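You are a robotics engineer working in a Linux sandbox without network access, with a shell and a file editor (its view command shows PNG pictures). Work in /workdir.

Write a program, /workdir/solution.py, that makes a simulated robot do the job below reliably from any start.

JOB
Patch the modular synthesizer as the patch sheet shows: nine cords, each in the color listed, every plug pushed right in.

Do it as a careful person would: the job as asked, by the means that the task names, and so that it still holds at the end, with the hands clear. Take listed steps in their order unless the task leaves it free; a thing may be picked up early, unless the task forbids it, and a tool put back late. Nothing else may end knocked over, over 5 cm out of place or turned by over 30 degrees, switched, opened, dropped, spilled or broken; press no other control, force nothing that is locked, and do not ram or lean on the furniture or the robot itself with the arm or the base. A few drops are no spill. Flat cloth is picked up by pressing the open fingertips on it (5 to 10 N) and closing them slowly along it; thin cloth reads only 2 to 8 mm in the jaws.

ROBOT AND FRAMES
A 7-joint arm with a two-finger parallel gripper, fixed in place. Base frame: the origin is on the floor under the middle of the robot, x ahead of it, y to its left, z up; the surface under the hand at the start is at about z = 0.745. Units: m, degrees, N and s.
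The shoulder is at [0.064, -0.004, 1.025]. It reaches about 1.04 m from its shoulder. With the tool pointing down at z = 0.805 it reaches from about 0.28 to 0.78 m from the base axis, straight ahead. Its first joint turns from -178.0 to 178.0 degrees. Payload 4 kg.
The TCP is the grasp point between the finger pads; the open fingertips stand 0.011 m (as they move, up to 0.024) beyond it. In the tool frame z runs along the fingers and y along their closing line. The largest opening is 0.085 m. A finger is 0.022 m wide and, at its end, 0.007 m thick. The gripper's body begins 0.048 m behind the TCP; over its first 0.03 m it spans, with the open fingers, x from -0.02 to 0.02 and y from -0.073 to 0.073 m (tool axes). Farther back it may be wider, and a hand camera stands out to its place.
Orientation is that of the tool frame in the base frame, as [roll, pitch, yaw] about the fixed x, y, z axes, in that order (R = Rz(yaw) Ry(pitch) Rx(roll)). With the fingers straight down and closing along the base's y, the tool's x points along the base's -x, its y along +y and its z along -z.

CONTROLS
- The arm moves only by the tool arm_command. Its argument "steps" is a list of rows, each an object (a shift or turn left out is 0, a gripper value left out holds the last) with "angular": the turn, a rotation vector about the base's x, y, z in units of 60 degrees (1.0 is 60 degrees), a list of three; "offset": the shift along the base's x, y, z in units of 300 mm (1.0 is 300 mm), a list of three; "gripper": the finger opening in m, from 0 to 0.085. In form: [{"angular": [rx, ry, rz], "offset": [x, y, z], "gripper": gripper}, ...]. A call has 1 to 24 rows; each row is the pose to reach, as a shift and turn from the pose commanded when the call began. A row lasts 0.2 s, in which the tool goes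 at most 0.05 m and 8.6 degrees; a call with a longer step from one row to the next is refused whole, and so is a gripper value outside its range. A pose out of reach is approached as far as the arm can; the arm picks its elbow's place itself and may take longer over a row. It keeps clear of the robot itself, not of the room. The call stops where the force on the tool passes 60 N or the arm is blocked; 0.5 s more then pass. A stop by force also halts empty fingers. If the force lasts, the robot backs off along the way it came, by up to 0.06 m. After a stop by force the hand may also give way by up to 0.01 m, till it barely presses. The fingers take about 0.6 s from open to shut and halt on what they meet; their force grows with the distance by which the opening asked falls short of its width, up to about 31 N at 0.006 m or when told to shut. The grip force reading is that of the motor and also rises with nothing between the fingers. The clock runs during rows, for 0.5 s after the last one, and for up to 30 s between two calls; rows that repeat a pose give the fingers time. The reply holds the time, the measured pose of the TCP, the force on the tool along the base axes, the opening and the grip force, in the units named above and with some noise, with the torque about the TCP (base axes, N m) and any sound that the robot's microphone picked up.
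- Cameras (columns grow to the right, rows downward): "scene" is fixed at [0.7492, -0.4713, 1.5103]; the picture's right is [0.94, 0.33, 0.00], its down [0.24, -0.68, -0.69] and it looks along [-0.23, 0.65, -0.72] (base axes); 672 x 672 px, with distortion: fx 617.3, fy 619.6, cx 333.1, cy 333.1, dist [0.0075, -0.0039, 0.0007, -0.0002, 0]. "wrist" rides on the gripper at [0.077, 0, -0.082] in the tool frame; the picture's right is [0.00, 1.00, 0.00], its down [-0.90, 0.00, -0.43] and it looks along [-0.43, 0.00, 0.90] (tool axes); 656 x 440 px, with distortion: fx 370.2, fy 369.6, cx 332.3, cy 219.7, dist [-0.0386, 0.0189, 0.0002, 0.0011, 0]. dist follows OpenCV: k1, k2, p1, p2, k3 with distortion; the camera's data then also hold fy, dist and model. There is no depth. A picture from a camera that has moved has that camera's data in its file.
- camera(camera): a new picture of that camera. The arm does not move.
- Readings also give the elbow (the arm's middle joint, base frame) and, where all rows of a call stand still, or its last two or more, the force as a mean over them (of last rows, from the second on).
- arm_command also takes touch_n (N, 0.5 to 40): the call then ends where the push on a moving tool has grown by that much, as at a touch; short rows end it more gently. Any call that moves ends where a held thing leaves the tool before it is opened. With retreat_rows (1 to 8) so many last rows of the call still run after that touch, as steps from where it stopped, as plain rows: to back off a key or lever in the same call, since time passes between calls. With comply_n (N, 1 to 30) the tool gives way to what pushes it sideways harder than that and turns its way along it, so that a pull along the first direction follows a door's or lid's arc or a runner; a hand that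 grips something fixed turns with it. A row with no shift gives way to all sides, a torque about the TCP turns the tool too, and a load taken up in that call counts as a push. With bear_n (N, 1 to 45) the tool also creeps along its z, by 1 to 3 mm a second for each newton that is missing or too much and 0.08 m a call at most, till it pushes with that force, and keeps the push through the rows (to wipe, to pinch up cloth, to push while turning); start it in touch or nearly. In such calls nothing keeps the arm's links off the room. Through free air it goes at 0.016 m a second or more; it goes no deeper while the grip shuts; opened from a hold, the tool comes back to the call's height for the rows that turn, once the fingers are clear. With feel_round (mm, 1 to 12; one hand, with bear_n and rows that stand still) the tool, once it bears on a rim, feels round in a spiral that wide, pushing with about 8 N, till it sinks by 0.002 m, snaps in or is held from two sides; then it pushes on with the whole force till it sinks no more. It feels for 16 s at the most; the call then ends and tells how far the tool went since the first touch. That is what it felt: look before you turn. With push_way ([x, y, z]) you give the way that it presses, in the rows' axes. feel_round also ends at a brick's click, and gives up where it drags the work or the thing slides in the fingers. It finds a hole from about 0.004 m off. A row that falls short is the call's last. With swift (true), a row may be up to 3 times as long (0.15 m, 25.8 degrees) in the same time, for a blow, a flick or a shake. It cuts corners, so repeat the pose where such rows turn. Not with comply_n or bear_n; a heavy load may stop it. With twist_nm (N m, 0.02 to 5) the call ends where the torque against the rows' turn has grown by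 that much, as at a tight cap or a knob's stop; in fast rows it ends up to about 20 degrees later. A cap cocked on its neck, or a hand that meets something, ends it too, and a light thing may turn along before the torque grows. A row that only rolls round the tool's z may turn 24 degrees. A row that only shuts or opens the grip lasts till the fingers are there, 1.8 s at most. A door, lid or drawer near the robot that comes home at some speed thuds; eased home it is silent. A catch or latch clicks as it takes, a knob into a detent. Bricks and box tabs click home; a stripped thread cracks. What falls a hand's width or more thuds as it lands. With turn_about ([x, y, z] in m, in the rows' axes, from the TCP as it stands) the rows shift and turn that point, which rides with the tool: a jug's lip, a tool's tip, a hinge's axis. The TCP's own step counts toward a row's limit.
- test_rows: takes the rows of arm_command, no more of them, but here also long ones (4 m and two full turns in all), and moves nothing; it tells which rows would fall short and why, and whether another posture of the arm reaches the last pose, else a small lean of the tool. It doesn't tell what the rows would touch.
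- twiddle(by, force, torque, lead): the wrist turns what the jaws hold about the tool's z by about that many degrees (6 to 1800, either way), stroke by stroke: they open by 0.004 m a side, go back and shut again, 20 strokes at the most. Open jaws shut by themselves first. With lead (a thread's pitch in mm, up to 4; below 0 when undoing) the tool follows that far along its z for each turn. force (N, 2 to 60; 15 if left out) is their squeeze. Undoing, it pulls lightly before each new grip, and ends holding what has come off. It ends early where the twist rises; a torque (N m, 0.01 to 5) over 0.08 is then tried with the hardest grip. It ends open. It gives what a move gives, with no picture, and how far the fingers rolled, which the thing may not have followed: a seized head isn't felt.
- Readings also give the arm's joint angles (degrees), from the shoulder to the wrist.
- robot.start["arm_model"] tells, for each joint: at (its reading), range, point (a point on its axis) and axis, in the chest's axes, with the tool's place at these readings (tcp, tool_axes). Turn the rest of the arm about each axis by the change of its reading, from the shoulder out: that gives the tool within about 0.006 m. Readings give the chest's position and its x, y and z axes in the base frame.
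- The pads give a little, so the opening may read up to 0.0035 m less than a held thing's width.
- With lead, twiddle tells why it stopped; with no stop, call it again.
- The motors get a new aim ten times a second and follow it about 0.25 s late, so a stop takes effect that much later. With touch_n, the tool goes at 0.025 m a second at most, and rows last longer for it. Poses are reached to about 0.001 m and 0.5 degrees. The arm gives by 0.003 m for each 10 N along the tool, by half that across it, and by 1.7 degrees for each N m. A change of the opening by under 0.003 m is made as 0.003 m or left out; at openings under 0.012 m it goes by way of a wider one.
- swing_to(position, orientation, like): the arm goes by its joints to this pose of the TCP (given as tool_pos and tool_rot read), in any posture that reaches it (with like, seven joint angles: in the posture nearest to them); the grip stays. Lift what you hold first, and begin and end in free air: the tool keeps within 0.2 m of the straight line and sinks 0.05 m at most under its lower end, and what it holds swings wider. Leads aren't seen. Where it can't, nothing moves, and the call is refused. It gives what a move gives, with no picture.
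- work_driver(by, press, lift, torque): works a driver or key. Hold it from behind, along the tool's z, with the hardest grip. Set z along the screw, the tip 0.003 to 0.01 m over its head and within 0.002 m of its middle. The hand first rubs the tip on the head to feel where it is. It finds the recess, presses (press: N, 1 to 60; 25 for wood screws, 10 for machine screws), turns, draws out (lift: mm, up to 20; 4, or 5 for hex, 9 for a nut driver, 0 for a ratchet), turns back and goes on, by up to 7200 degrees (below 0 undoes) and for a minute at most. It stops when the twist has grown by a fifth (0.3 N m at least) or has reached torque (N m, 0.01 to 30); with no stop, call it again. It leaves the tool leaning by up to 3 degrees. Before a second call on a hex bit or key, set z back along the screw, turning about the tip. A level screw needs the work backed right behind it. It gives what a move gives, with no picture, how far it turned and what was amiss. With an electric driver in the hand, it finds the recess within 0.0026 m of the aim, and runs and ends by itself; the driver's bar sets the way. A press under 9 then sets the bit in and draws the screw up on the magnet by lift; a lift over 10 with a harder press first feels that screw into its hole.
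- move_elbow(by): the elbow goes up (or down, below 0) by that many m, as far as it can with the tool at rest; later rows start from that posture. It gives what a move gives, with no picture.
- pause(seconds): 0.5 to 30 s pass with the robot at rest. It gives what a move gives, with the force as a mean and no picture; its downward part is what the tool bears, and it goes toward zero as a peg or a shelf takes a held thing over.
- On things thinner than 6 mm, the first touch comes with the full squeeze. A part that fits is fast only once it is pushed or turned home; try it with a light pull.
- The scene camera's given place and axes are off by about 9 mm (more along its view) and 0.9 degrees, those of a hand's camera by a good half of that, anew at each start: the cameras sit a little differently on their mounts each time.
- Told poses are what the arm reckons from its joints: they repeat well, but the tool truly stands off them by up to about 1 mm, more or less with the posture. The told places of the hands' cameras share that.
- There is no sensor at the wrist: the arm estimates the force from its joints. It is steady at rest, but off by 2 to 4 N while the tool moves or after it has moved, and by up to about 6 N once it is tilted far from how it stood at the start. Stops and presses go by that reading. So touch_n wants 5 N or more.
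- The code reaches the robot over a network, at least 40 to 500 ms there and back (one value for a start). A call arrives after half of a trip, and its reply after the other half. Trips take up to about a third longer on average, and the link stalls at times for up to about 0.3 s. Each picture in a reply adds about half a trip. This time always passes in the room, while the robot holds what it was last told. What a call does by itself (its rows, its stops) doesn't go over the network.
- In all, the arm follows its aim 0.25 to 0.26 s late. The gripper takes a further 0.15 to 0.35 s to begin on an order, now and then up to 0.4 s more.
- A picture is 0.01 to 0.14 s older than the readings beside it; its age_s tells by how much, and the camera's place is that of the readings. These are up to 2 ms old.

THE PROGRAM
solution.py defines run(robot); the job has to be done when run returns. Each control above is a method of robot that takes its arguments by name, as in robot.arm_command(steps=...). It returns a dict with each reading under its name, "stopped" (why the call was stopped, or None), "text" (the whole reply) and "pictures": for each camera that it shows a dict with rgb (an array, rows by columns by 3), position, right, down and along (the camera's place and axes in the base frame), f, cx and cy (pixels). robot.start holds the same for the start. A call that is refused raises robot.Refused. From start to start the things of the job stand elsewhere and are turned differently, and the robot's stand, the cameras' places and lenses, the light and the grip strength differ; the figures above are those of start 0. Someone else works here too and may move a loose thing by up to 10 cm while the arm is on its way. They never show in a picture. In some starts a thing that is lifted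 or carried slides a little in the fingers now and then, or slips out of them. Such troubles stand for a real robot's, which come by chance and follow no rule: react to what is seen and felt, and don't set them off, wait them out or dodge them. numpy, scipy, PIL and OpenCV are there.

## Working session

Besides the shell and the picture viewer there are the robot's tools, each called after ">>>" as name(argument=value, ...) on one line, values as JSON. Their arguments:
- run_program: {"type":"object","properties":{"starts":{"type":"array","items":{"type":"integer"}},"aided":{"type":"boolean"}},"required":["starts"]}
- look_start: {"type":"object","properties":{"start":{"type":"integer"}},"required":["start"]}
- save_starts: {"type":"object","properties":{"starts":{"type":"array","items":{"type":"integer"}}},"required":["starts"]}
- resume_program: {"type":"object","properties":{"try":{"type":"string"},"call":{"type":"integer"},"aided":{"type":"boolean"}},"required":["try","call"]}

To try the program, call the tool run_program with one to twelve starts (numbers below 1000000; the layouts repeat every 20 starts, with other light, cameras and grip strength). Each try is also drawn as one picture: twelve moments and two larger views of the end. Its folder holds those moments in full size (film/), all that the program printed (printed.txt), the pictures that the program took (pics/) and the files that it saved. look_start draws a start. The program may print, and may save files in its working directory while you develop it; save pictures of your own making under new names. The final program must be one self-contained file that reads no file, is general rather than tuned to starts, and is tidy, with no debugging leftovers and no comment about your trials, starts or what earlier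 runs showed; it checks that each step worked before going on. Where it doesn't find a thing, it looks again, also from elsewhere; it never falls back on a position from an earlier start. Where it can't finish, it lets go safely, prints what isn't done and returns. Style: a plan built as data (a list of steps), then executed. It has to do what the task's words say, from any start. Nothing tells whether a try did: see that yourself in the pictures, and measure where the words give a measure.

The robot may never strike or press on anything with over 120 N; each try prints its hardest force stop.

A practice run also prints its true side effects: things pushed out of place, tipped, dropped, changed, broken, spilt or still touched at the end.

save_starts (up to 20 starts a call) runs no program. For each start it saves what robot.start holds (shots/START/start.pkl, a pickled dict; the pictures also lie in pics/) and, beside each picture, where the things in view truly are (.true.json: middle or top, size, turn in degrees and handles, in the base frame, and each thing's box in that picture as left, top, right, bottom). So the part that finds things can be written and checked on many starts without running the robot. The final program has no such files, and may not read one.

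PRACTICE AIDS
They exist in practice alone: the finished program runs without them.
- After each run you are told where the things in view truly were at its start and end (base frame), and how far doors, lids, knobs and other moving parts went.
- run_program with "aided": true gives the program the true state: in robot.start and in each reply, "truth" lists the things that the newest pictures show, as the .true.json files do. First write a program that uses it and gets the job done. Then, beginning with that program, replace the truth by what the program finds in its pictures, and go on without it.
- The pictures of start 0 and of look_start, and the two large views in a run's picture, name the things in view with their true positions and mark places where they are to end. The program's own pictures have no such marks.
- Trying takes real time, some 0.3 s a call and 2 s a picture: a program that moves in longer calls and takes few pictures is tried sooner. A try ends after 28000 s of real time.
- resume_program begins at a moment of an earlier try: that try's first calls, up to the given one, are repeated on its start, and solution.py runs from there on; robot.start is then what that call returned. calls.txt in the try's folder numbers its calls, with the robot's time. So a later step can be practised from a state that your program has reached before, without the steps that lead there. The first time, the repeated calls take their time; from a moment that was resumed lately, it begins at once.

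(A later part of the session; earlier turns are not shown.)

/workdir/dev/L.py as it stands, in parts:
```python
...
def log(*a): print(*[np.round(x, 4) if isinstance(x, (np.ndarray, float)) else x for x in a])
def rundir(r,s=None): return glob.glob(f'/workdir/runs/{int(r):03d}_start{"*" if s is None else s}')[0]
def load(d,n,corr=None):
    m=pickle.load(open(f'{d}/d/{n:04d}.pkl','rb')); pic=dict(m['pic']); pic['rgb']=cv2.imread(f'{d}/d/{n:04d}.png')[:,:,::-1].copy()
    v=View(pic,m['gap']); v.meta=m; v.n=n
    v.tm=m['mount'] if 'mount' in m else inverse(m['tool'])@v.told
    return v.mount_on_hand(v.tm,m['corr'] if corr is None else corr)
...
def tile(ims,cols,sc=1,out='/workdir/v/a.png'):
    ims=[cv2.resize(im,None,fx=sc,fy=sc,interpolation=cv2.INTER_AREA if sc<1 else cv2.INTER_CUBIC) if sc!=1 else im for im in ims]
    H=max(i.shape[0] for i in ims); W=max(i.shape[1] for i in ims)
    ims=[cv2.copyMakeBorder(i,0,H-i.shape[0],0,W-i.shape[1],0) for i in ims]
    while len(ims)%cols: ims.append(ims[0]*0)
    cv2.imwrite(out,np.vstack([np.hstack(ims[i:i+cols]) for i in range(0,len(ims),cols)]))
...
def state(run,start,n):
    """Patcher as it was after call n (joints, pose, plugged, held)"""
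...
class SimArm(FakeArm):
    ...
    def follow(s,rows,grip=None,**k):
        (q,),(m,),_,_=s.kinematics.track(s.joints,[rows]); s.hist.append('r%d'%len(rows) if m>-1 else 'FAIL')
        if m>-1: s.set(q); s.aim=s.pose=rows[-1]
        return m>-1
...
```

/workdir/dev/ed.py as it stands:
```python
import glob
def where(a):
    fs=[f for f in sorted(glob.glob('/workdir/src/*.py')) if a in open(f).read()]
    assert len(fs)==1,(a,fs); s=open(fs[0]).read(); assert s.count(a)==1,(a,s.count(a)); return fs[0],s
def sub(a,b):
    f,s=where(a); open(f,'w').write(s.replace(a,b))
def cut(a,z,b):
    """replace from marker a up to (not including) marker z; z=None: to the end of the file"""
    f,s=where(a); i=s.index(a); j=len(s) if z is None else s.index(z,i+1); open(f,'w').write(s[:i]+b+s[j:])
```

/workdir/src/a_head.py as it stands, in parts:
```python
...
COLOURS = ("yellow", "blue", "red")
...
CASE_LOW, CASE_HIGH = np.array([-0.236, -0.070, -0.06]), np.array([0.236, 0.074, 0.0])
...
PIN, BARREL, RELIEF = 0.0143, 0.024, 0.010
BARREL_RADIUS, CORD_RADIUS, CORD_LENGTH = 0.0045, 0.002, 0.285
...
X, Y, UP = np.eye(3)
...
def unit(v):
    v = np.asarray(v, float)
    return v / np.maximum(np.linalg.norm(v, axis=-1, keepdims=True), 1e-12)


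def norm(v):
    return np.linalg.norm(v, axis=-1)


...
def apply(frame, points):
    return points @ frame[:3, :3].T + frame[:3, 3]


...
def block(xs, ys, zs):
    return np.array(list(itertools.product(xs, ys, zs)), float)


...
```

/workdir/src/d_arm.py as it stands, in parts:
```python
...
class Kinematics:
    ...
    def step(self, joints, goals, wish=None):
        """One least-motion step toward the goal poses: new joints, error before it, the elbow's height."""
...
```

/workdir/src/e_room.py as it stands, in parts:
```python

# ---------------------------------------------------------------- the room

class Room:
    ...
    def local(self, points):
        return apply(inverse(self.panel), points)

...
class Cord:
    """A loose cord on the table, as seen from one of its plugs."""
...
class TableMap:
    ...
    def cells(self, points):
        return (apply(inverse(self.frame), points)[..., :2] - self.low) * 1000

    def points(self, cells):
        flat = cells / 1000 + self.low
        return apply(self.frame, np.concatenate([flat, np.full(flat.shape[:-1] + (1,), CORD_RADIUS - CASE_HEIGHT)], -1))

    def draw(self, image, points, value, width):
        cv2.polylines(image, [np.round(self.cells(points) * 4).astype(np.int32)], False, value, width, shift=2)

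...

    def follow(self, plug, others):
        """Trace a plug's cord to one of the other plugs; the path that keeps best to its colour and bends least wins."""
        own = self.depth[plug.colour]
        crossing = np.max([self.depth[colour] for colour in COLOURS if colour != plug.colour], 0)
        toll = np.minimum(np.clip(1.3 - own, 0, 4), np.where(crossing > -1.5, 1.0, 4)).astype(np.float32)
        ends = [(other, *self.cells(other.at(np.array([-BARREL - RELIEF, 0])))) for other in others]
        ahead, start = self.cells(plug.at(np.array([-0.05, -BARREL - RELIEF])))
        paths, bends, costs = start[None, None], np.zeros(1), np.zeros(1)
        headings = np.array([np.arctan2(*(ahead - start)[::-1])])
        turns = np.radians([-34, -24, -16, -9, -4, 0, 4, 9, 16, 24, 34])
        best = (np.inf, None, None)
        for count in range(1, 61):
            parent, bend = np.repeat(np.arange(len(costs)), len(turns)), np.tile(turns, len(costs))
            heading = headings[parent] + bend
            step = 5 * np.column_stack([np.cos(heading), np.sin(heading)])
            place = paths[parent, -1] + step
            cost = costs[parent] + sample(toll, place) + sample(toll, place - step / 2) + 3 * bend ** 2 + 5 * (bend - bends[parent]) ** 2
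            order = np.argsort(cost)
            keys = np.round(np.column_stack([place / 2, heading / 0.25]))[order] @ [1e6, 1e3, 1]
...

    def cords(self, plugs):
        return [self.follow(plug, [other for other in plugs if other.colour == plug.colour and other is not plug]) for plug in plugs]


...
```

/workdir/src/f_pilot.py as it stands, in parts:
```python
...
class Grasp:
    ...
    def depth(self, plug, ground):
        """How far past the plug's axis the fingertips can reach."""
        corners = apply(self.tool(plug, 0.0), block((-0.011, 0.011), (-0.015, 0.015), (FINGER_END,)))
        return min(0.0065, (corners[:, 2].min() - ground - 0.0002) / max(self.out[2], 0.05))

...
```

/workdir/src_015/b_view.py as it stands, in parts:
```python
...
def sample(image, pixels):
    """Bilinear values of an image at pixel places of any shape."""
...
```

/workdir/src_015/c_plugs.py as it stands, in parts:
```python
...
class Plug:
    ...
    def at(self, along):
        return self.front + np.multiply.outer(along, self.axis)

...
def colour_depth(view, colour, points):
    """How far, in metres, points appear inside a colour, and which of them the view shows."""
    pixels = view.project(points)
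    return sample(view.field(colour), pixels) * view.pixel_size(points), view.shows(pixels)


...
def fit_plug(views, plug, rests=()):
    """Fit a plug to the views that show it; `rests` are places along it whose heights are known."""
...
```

```bash
cd /workdir/dev; cat > p22.py <<'E'
from ed import *
cut('    def follow(self, plug, others):','    def cords(self, plugs):','''    def follow(self, plug, others):
        """The cord of a plug, traced to one of the other plugs; cords of other colours may cross it."""
        own = self.depth[plug.colour]
        crossing = np.max([self.depth[colour] for colour in COLOURS if colour != plug.colour], 0)
        tolls = np.minimum(np.clip(1.3 - own, 0, 4), np.where(crossing > -1.5, 1.0, 4)).astype(np.float32)
        other, path = trace(plug, lambda points: sample(tolls, self.cells(points)), FLAT_BENDS, others)
        path[:, 2] = self.room.table + CORD_RADIUS
        fine = self.cells(np.concatenate([path[:-1] + k * np.diff(path, axis=0) for k in (0, 0.25, 0.5, 0.75)]))
        return Cord(plug, other, path, int(np.sum((sample(crossing, fine) > -0.3) & (sample(own, fine) < 0))))

''')
cut('    def points(self, cells):','    def draw(self','')
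sub('''# ---------------------------------------------------------------- the room
''','''# ---------------------------------------------------------------- following cords

FLAT_BENDS = np.radians(block([-34, -24, -16, -9, -4, 0, 4, 9, 16, 24, 34], [0], [0])[:, :2])
FREE_BENDS = np.radians(block([-30, -16, -6, 0, 6, 16, 30], [-30, -16, -6, 0, 6, 16, 30], [0])[:, :2])


def trace(plug, toll, choices, others=()):
    """Follow a plug's cord in steps of 5 mm, each with one of the choices of a sideways and an upward bend.

    The path that pays the least toll and bends least wins. Gives the plug among `others` at which it ends,
    or None, and the path as far as it is sure.
    """
    x, y, z = -plug.axis
    paths, headings = plug.at(-BARREL - RELIEF)[None, None], np.array([[np.arctan2(y, x), np.arcsin(z) * choices[:, 1].any()]])
    bends, costs, best = np.zeros((1, 2)), np.zeros(1), (np.inf, None, None)
    for count in range(1, 61):
        parent, bend = np.repeat(np.arange(len(costs)), len(choices)), np.tile(choices, (len(costs), 1))
        climb = headings[parent, 1] + bend[:, 1]
        bearing = headings[parent, 0] + bend[:, 0] / np.maximum(np.abs(np.cos(climb)), 0.4)
        way = np.column_stack([np.cos(bearing) * np.cos(climb), np.sin(bearing) * np.cos(climb), np.sin(climb)])
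        place = paths[parent, -1] + 0.005 * way
        cost = costs[parent] + toll(place) + toll(place - 0.0025 * way) + 3 * norm(bend) ** 2 + 5 * norm(bend - bends[parent]) ** 2
        order = np.argsort(cost)
        keys = np.round(np.column_stack([place / 0.002, way / 0.25]))[order] @ [1e12, 1e9, 1e6, 1e4, 1e2, 1]
        keep = order[np.sort(np.unique(keys, return_index=True)[1])[:160]]
        paths = np.concatenate([paths[parent[keep]], place[keep, None]], 1)
        headings, bends, costs = np.column_stack([bearing, climb])[keep], bend[keep], cost[keep]
        for other in others if count * 0.005 > CORD_LENGTH - 0.03 else ():
            total = costs + 2000 * norm(paths[:, -1] - other.at(-BARREL - RELIEF)) + 20 * (1 - way[keep] @ other.axis)
            if total.min() < min(best[0], costs.min() + 25, 85):
                best = (total.min(), other, paths[total.argmin()])
    if best[1] is None:
        return None, paths[0][:max(2, np.argmax(np.append(np.cumsum(toll(paths[0]) > 1.5) > 2, True)) - 2)]
    return best[1:]


def highest_point(views, plug, table):
    """How high over the table a plug's cord is seen to rise."""
    def sights(points):
        return map(np.array, zip(*(colour_depth(view, plug.colour, points) for view in views)))

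    def toll(points):
        depths, shown = sights(points)
        return np.where(shown, np.clip(1.3 - 1000 * depths, 0, 4), 1.0).mean(0) + 4 * (points[:, 2] < table - 0.002)

    _, path = trace(plug, toll, FREE_BENDS)
    highest_point.path = path  #DBG
    depths, shown = sights(path)
    sure = np.all((depths > 0) | ~shown, 0) & (shown.sum(0) >= 2)
    return max(path[sure, 2], default=table) - table


# ---------------------------------------------------------------- the room
''')
E
python p22.py; cat > t39.py <<'E'
from L import *
import sys
for s in map(int,sys.argv[1:]):
    d=rundir(15,s); text=open(d+'/log.txt').read(); out=[]
    for m in re.finditer(r'^  search (\[[\d, ]*\])(.*)',text,re.M):
        ns=eval(m[1]); before=text[:m.start()]; step=re.findall(r'^STEP put a (\w+) plug into (\w+: \w+) (\d)',before,re.M)[-1]
        if int(step[2])>1: continue
        room=state(15,s,ns[0]-1).room; vs=[load(d,n) for n in ns]; row=[]
        for f,a,e in re.findall(r'\[([^\]]*)\]\[([^\]]*)\]([\d.]+)',m[2]):
            p=fit_plug(vs,Plug(step[0],apply(room.panel,np.array(f.split(),float)/1e3),unit(room.panel[:3,:3]@np.array(a.split(),float))))
            t=time.time(); h=highest_point(vs,p,room.table); row.append('(%d,%d,%d)e%s h%.0f n%d'%(*np.round(room.local(p.front)*1e3),e,h*1e3,len(highest_point.path)))
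        print(s,ns[0],step[0][0],step[1],'|',' | '.join(row),flush=True)
print(time.time()-t)
E
(python t39.py 2 7 0 3 > /tmp/a.txt &) ; python t39.py 4 5 12 14 > /tmp/b.txt; sleep 20; cat /tmp/a.txt /tmp/b.txt | cut -c1-170
```

```text
2 93 y STEPS: CLOCK | (-112,-111,-40)e0.25 h66 n59
2 212 r FILTER: IN | (-65,-187,-47)e0.22 h5 n59 | (18,-257,-47)e0.23 h102 n38 | (31,-223,-47)e0.23 h8 n41 | (-69,-223,-47)e0.25 h11 n59 | (112,-112,-40)e0.26 h66 n59
2 315 b FILTER: SWEEP | (-277,-132,-46)e0.20 h67 n59
2 420 y SHAPE: GATE | (-237,-111,-39)e0.29 h69 n59
2 567 r FILTER: OUT | (-36,-144,-47)e0.27 h10 n59 | (37,-88,-38)e0.40 h69 n59
2 736 y WOBBLE: RESET | (30,-125,-44)e0.27 h54 n59
2 863 b LEVEL: GAIN | (-110,-116,-41)e0.28 h56 n59
2 991 b TONE: PITCH | (-345,-131,-43)e0.34 h26 n59
2 1396 r LEVEL: OUT | (55,-87,-38)e0.48 h66 n59
2 1427 r LEVEL: OUT | (34,-150,-44)e0.29 h66 n59
7 69 y STEPS: CLOCK | (-64,-104,-39)e0.35 h72 n59
7 127 y STEPS: CLOCK | (-263,-212,-46)e0.31 h16 n59 | (-265,-248,-39)e0.40 h52 n12 | (-240,-78,-43)e0.45 h4 n59
7 153 y STEPS: CLOCK | (-258,-247,-44)e0.26 h7 n59 | (-263,-212,-43)e0.28 h8 n59
7 159 y STEPS: CLOCK | (-259,-247,-46)e0.26 h7 n59
7 342 r FILTER: IN | (-212,-127,-47)e0.36 h75 n59
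7 450 b FILTER: SWEEP | (-189,-112,-39)e0.54 h74 n59
7 512 b FILTER: SWEEP | (143,-109,-41)e0.50 h66 n59
7 622 y SHAPE: GATE | (-235,-109,-39)e0.54 h101 n59
7 717 r LEVEL: IN | 
7 916 r FILTER: OUT | (-53,-153,-46)e0.37 h64 n59
7 948 r FILTER: OUT | (-39,-152,-44)e0.36 h46 n59 | (154,-131,-21)e0.57 h-2 n2
7 1157 y WOBBLE: RESET | (23,-141,-44)e0.29 h127 n59
7 1273 b LEVEL: GAIN | (-101,-118,-41)e0.56 h74 n59
7 1311 b LEVEL: GAIN | (-78,-98,-38)e0.46 h74 n59
7 1495 b TONE: PITCH | (-374,-85,-47)e0.35 h70 n59
7 1774 r MAIN: IN | (5,-103,-41)e0.51 h105 n59
7 1824 r MAIN: IN | (5,-103,-41)e0.48 h107 n59
7 2029 r FILTER: OUT | (5,-104,-43)e0.42 h45 n59 | (63,-135,-48)e0.43 h42 n59
7 2039 r FILTER: OUT | (5,-102,-44)e0.40 h42 n59 | (65,-135,-47)e0.45 h39 n59
7 2054 r FILTER: OUT | (5,-104,-43)e0.40 h40 n59 | (63,-134,-50)e0.41 h44 n59
7 2064 r FILTER: OUT | (5,-102,-43)e0.44 h45 n59
7 2238 r LEVEL: OUT | (5,-103,-42)e0.48 h117 n59
7 2419 r MAIN: IN | (5,-103,-41)e0.50 h93 n59
0 78 y STEPS: CLOCK | (-61,-105,-40)e0.20 h67 n59 | (-251,-231,-43)e0.40 h64 n59
0 187 r FILTER: IN | (-47,-83,-37)e0.34 h71 n59 | (-51,-94,-7)e0.51 h69 n59
0 281 r FILTER: IN | (146,-223,-45)e0.21 h8 n59 | (101,-113,-43)e0.30 h56 n59 | (124,-194,-45)e0.33 h5 n59
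0 417 b FILTER: SWEEP | (-187,-104,-40)e0.27 h70 n59 | (-309,-72,-45)e0.31 h4 n59
0 569 y SHAPE: GATE | (87,-120,-47)e0.31 h60 n59
0 675 r FILTER: OUT | (76,-88,-37)e0.41 h68 n59
0 701 r FILTER: OUT | (111,-101,-42)e0.22 h72 n59
0 837 y WOBBLE: RESET | (-48,-115,-41)e0.24 h65 n59
0 864 y WOBBLE: RESET | (-19,-147,-43)e0.23 h60 n59
0 1069 b LEVEL: GAIN | (230,-153,-45)e0.29 h63 n59
0 1418 r MAIN: IN | (-38,-145,-42)e0.30 h88 n59
0 1504 y WOBBLE: RESET | (-20,-147,-45)e0.24 h63 n59
0 1512 y WOBBLE: RESET | (-20,-147,-44)e0.30 h114 n59
0 1529 y WOBBLE: RESET | (-20,-147,-45)e0.23 h63 n59
0 1535 y WOBBLE: RESET | (-20,-147,-44)e0.32 h118 n59
0 1671 b STEPS: PITCH | (163,-126,-46)e0.22 h67 n59
0 1677 b STEPS: PITCH | (162,-127,-47)e0.28 h118 n59
0 1739 b STEPS: PITCH | (130,-160,-46)e0.25 h61 n59
3 70 y STEPS: CLOCK | (-57,-101,-39)e0.29 h69 n59 | (-247,-225,-42)e0.42 h88 n59
3 87 y STEPS: CLOCK | (-231,-193,-42)e0.30 h2 n59 | (-57,-100,-39)e0.31 h69 n59 | (-245,-226,-42)e0.32 h2 n59
3 244 r FILTER: IN | (181,-143,-47)e0.32 h63 n59 | (71,-211,-47)e0.55 h6 n59
3 355 b FILTER: SWEEP | (33,-82,-38)e0.46 h58 n59
3 414 b FILTER: SWEEP | (-281,-66,-46)e0.38 h46 n23
3 551 y SHAPE: GATE | (-237,-110,-40)e0.39 h74 n59
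3 651 r FILTER: OUT | (-88,-107,-46)e0.36 h156 n59
3 763 y WOBBLE: RESET | (-345,-119,-42)e0.38 h40 n59
3 878 b LEVEL: GAIN | (-114,-111,-40)e0.42 h49 n59
3 1017 b TONE: PITCH | (-284,-123,-46)e0.34 h53 n59
3 1149 r MAIN: IN | (-18,-109,-42)e0.30 h76 n59
0.29507946968078613
4 91 y STEPS: CLOCK | (-378,-119,-44)e0.29 h35 n59 | (-269,-236,-47)e0.32 h9 n59
4 193 r FILTER: IN | (-131,-106,-39)e0.39 h69 n59 | (8,-132,-43)e0.44 h103 n59
4 311 b FILTER: SWEEP | (-274,-147,-46)e0.21 h67 n59
4 424 y SHAPE: GATE | (-340,-114,-44)e0.35 h71 n59
4 539 r FILTER: OUT | (-4,-118,-41)e0.33 h83 n59 | (7,-133,-43)e0.41 h3 n22 | (24,-165,-43)e0.48 h14 n59
4 671 y WOBBLE: RESET | (-3,-164,-44)e0.23 h70 n59
4 780 b LEVEL: GAIN | (-186,-117,-45)e0.27 h50 n59
4 801 b LEVEL: GAIN | (-186,-116,-46)e0.44 h54 n59
4 938 b STEPS: PITCH | (-293,65,-44)e0.24 h2 n59 | (-288,30,-44)e0.29 h3 n59
4 1148 b TONE: PITCH | (-288,29,-43)e0.23 h3 n59 | (-293,65,-44)e0.24 h2 n59
4 1183 b TONE: PITCH | (-294,66,-45)e0.25 h2 n59 | (-289,30,-45)e0.30 h2 n59
4 1393 r LEVEL: OUT | (7,-133,-44)e0.33 h4 n21 | (23,-164,-45)e0.39 h5 n32
4 1523 r LEVEL: OUT | (133,-118,-46)e0.46 h68 n59
4 1586 r MAIN: IN | (-88,-162,-46)e0.35 h63 n59
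4 1664 b STEPS: PITCH | (-292,65,-43)e0.26 h3 n59 | (-287,29,-42)e0.28 h3 n59
4 1874 b TONE: PITCH | (-293,66,-45)e0.31 h3 n59 | (-288,29,-43)e0.31 h2 n59
4 1909 b TONE: PITCH | (-288,30,-44)e0.29 h4 n59 | (-294,66,-45)e0.33 h4 n59
5 71 y STEPS: CLOCK | (-44,-167,-44)e0.29 h5 n21 | (-51,-134,-41)e0.52 h45 n45 | (-49,-130,-40)e0.53 h64 n59
5 147 y STEPS: CLOCK | (-50,-133,-46)e0.18 h7 n36 | (-44,-167,-46)e0.19 h15 n24 | (-328,-146,-44)e0.50 h37 n59
5 171 y STEPS: CLOCK | (-50,-132,-47)e0.16 h6 n29 | (-43,-166,-47)e0.18 h20 n52 | (-324,-142,-39)e0.41 h16 n59
5 310 r FILTER: IN | (153,-180,-45)e0.30 h56 n59 | (158,-162,-42)e0.34 h4 n59 | (163,-127,-44)e0.37 h5 n59
5 420 b FILTER: SWEEP | (62,-112,-41)e0.25 h59 n59
5 490 b FILTER: SWEEP | (54,-128,-43)e0.26 h64 n59
5 630 y SHAPE: GATE | (82,-127,-46)e0.25 h62 n59
5 745 r FILTER: OUT | (324,-130,-46)e0.33 h69 n59
5 875 y WOBBLE: RESET | (25,-128,-45)e0.27 h90 n59
5 898 y WOBBLE: RESET | (24,-129,-43)e0.24 h41 n59
5 1173 b LEVEL: GAIN | (-120,-117,-42)e0.40 h63 n59
5 1280 b TONE: PITCH | (69,-127,-42)e0.33 h48 n59
5 1311 b TONE: PITCH | (54,-153,-43)e0.33 h77 n59
5 1427 r MAIN: IN | (272,-106,-45)e0.40 h28 n59
5 1480 y WOBBLE: RESET | 
5 1486 y WOBBLE: RESET | (-360,-43,-46)e0.32 h111 n59
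12 76 y STEPS: CLOCK | (-268,-181,-46)e0.30 h9 n59 | (-374,-125,-43)e0.32 h39 n59 | (-251,-214,-46)e0.32 h6 n59
12 180 r FILTER: IN | (-215,-128,-44)e0.26 h52 n59
12 318 b FILTER: SWEEP | (140,-144,-42)e0.25 h59 n59
12 440 y SHAPE: GATE | (-240,-108,-40)e0.30 h77 n59
12 543 r FILTER: OUT | (134,-108,-45)e0.25 h4 n12 | (152,-139,-45)e0.26 h3 n59 | (-1,-119,-41)e0.27 h86 n59
12 756 y WOBBLE: RESET | (-332,-84,-42)e0.27 h16 n59
12 781 y WOBBLE: RESET | (-321,-95,-42)e0.30 h11 n59
12 998 b LEVEL: GAIN | (-105,-114,-40)e0.35 h71 n59
12 1125 b TONE: PITCH | (-345,-130,-44)e0.32 h58 n59
12 1152 b TONE: PITCH | (-324,-152,-44)e0.36 h53 n59
12 1382 r MAIN: IN | (-1,-112,-41)e0.26 h78 n59
12 1461 b TONE: PITCH | 
12 1467 b TONE: PITCH | (-326,-151,-48)e0.27 h106 n59
12 1484 b TONE: PITCH | (-326,-151,-47)e0.20 h58 n59
12 1494 b TONE: PITCH | (-326,-151,-47)e0.27 h107 n59
14 50 y CLOCK: BEAT | (273,-87,-46)e0.34 h8 n59 | (279,-149,-44)e0.35 h6 n59
14 121 y STEPS: CLOCK | (-94,-127,-47)e0.17 h7 n59 | (-308,-217,-45)e0.19 h8 n59 | (-296,-182,-46)e0.21 h9 n59 | (-407,-67,-44)e0.32 h44 n59
14 244 y STEPS: CLOCK | (-296,-182,-44)e0.18 h8 n59 | (-399,-58,-45)e0.36 h115 n59
14 406 r FILTER: IN | (187,-124,-43)e0.27 h56 n59 | (-22,-191,-47)e0.28 h8 n59
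14 533 b FILTER: SWEEP | (125,-121,-47)e0.22 h70 n59 | (-5,-124,-43)e0.25 h4 n59 | (-9,-160,-43)e0.26 h6 n59
14 562 b FILTER: SWEEP | (98,-150,-42)e0.24 h56 n59 | (-9,-160,-44)e0.27 h2 n59 | (-5,-124,-43)e0.29 h3 n59
14 678 y SHAPE: GATE | (91,-129,-46)e0.26 h62 n59 | (-96,-164,-43)e0.31 h6 n59 | (-95,-128,-43)e0.34 h7 n59
14 795 r FILTER: OUT | (335,-124,-46)e0.25 h71 n59
14 952 y WOBBLE: RESET | (-341,-97,-41)e0.32 h42 n59
14 1070 b LEVEL: GAIN | (167,-113,-41)e0.21 h66 n59
14 1175 b TONE: PITCH | (9,-124,-43)e0.25 h67 n59
14 1293 r MAIN: IN | (270,-107,-45)e0.32 h28 n59
0.2945725917816162
```

```bash
cd /workdir/dev; cat > p23.py <<'E'
from ed import *
cut('def highest_point(views, plug, table):','# ---------------------------------------------------------------- the room','''def leads_onto_panel(views, plug, room):
    """Whether a plug's cord is seen to climb onto the synthesizer."""
    def sights(points):
        return map(np.array, zip(*(colour_depth(view, plug.colour, points) for view in views)))

    def toll(points):
        depths, shown = sights(points)
        return np.where(shown, np.clip(1.3 - 1000 * depths, 0, 4), 1.0).mean(0) + 4 * (points[:, 2] < room.table - 0.002)

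    _, path = trace(plug, toll, FREE_BENDS)
    depths, shown = sights(path)
    sure = np.all((depths > 0) | ~shown, 0) & (shown.sum(0) >= 2)
    local = room.local(path)
    over = np.all((local > CASE_LOW * [1, 1, 0]) & (local < CASE_HIGH + UP), 1)
    leads_onto_panel.info = (int(np.sum(sure & over)), int(np.argmax(sure & over)), round(float(sure[:np.argmax(sure & over) + 1].mean()), 1), path)  #DBG
    return np.sum(sure & over) >= 3


''')
E
python p23.py; sed -i "s/h=highest_point(vs,p,room.table); row.append(.*/h=leads_onto_panel(vs,p,room); row.append('(%d,%d,%d) %s %s'%(*np.round(room.local(p.front)*1e3),'YES' if h else 'no',leads_onto_panel.info[:3]))/" t39.py
(python t39.py 2 7 0 3 > /tmp/a.txt &) ; python t39.py 4 5 12 14 > /tmp/b.txt; sleep 15; cat /tmp/a.txt /tmp/b.txt | grep -E "no|YES.*YES" | cut -c1-190; cat /tmp/a.txt /tmp/b.txt | grep -c YES
```

```text
2 212 r FILTER: IN | (-65,-187,-47) no (0, 0, 1.0) | (18,-257,-47) no (0, 0, 1.0) | (31,-223,-47) no (0, 0, 1.0) | (-69,-223,-47) no (0, 0, 1.0) | (112,-112,-40) YES (6, 6, 1.0)
2 567 r FILTER: OUT | (-36,-144,-47) no (0, 0, 1.0) | (37,-88,-38) YES (5, 3, 0.8)
2 991 b TONE: PITCH | (-345,-131,-43) no (0, 0, 1.0)
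7 127 y STEPS: CLOCK | (-263,-212,-46) no (0, 0, 1.0) | (-265,-248,-39) no (0, 0, 1.0) | (-240,-78,-43) no (0, 0, 1.0)
7 153 y STEPS: CLOCK | (-258,-247,-44) no (0, 0, 1.0) | (-263,-212,-43) no (0, 0, 1.0)
7 159 y STEPS: CLOCK | (-259,-247,-46) no (0, 0, 1.0)
7 948 r FILTER: OUT | (-39,-152,-44) no (0, 0, 1.0) | (154,-131,-21) no (0, 0, 1.0)
7 2029 r FILTER: OUT | (5,-104,-43) no (0, 0, 1.0) | (63,-135,-48) no (0, 0, 1.0)
7 2039 r FILTER: OUT | (5,-102,-44) no (0, 0, 1.0) | (65,-135,-47) no (0, 0, 1.0)
7 2054 r FILTER: OUT | (5,-104,-43) no (0, 0, 1.0) | (63,-134,-50) no (0, 0, 1.0)
7 2064 r FILTER: OUT | (5,-102,-43) no (0, 0, 1.0)
0 78 y STEPS: CLOCK | (-61,-105,-40) YES (5, 6, 1.0) | (-251,-231,-43) no (0, 0, 1.0)
0 187 r FILTER: IN | (-47,-83,-37) YES (6, 3, 1.0) | (-51,-94,-7) YES (6, 25, 0.5)
0 281 r FILTER: IN | (146,-223,-45) no (0, 0, 1.0) | (101,-113,-43) YES (8, 10, 1.0) | (124,-194,-45) no (0, 0, 1.0)
0 417 b FILTER: SWEEP | (-187,-104,-40) YES (7, 4, 1.0) | (-309,-72,-45) no (0, 0, 1.0)
0 1418 r MAIN: IN | (-38,-145,-42) no (1, 17, 1.0)
3 70 y STEPS: CLOCK | (-57,-101,-39) YES (6, 4, 1.0) | (-247,-225,-42) no (0, 0, 1.0)
3 87 y STEPS: CLOCK | (-231,-193,-42) no (0, 0, 1.0) | (-57,-100,-39) YES (6, 4, 1.0) | (-245,-226,-42) no (0, 0, 1.0)
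3 244 r FILTER: IN | (181,-143,-47) YES (5, 35, 1.0) | (71,-211,-47) no (0, 0, 1.0)
3 414 b FILTER: SWEEP | (-281,-66,-46) no (0, 0, 1.0)
3 763 y WOBBLE: RESET | (-345,-119,-42) no (0, 0, 1.0)
3 878 b LEVEL: GAIN | (-114,-111,-40) no (0, 0, 1.0)
3 1017 b TONE: PITCH | (-284,-123,-46) no (0, 0, 1.0)
4 91 y STEPS: CLOCK | (-378,-119,-44) no (0, 0, 1.0) | (-269,-236,-47) no (0, 0, 1.0)
4 193 r FILTER: IN | (-131,-106,-39) YES (6, 5, 1.0) | (8,-132,-43) no (0, 0, 1.0)
4 539 r FILTER: OUT | (-4,-118,-41) YES (10, 7, 1.0) | (7,-133,-43) no (0, 0, 1.0) | (24,-165,-43) no (0, 0, 1.0)
4 780 b LEVEL: GAIN | (-186,-117,-45) no (0, 0, 1.0)
4 801 b LEVEL: GAIN | (-186,-116,-46) no (0, 0, 1.0)
4 938 b STEPS: PITCH | (-293,65,-44) no (0, 0, 1.0) | (-288,30,-44) no (0, 0, 1.0)
4 1148 b TONE: PITCH | (-288,29,-43) no (0, 0, 1.0) | (-293,65,-44) no (0, 0, 1.0)
4 1183 b TONE: PITCH | (-294,66,-45) no (0, 0, 1.0) | (-289,30,-45) no (0, 0, 1.0)
4 1393 r LEVEL: OUT | (7,-133,-44) no (0, 0, 1.0) | (23,-164,-45) no (0, 0, 1.0)
4 1664 b STEPS: PITCH | (-292,65,-43) no (0, 0, 1.0) | (-287,29,-42) no (0, 0, 1.0)
4 1874 b TONE: PITCH | (-293,66,-45) no (0, 0, 1.0) | (-288,29,-43) no (0, 0, 1.0)
4 1909 b TONE: PITCH | (-288,30,-44) no (0, 0, 1.0) | (-294,66,-45) no (0, 0, 1.0)
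5 71 y STEPS: CLOCK | (-44,-167,-44) no (0, 0, 1.0) | (-51,-134,-41) no (0, 0, 1.0) | (-49,-130,-40) YES (5, 9, 1.0)
5 147 y STEPS: CLOCK | (-50,-133,-46) no (0, 0, 1.0) | (-44,-167,-46) no (0, 0, 1.0) | (-328,-146,-44) no (0, 0, 1.0)
5 171 y STEPS: CLOCK | (-50,-132,-47) no (0, 0, 1.0) | (-43,-166,-47) no (0, 0, 1.0) | (-324,-142,-39) no (0, 0, 1.0)
5 310 r FILTER: IN | (153,-180,-45) YES (3, 23, 1.0) | (158,-162,-42) no (0, 0, 1.0) | (163,-127,-44) no (0, 0, 1.0)
5 898 y WOBBLE: RESET | (24,-129,-43) no (0, 0, 1.0)
5 1280 b TONE: PITCH | (69,-127,-42) no (0, 0, 1.0)
5 1427 r MAIN: IN | (272,-106,-45) no (0, 0, 1.0)
12 76 y STEPS: CLOCK | (-268,-181,-46) no (0, 0, 1.0) | (-374,-125,-43) no (0, 0, 1.0) | (-251,-214,-46) no (0, 0, 1.0)
12 180 r FILTER: IN | (-215,-128,-44) no (1, 31, 1.0)
12 543 r FILTER: OUT | (134,-108,-45) no (0, 0, 1.0) | (152,-139,-45) no (0, 0, 1.0) | (-1,-119,-41) YES (11, 7, 1.0)
12 756 y WOBBLE: RESET | (-332,-84,-42) no (0, 0, 1.0)
12 781 y WOBBLE: RESET | (-321,-95,-42) no (0, 0, 1.0)
12 1125 b TONE: PITCH | (-345,-130,-44) no (0, 0, 1.0)
12 1152 b TONE: PITCH | (-324,-152,-44) no (0, 0, 1.0)
12 1484 b TONE: PITCH | (-326,-151,-47) no (1, 41, 1.0)
14 50 y CLOCK: BEAT | (273,-87,-46) no (0, 0, 1.0) | (279,-149,-44) no (0, 0, 1.0)
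14 121 y STEPS: CLOCK | (-94,-127,-47) no (0, 0, 1.0) | (-308,-217,-45) no (0, 0, 1.0) | (-296,-182,-46) no (0, 0, 1.0) | (-407,-67,-44) no (0, 0, 1.0)
14 244 y STEPS: CLOCK | (-296,-182,-44) no (0, 0, 1.0) | (-399,-58,-45) no (0, 0, 1.0)
14 406 r FILTER: IN | (187,-124,-43) YES (14, 13, 1.0) | (-22,-191,-47) no (0, 0, 1.0)
14 533 b FILTER: SWEEP | (125,-121,-47) YES (6, 34, 1.0) | (-5,-124,-43) no (0, 0, 1.0) | (-9,-160,-43) no (0, 0, 1.0)
14 562 b FILTER: SWEEP | (98,-150,-42) no (1, 34, 1.0) | (-9,-160,-44) no (0, 0, 1.0) | (-5,-124,-43) no (0, 0, 1.0)
14 678 y SHAPE: GATE | (91,-129,-46) YES (6, 30, 1.0) | (-96,-164,-43) no (0, 0, 1.0) | (-95,-128,-43) no (0, 0, 1.0)
14 952 y WOBBLE: RESET | (-341,-97,-41) no (0, 0, 1.0)
14 1293 r MAIN: IN | (270,-107,-45) no (0, 0, 1.0)
77
```

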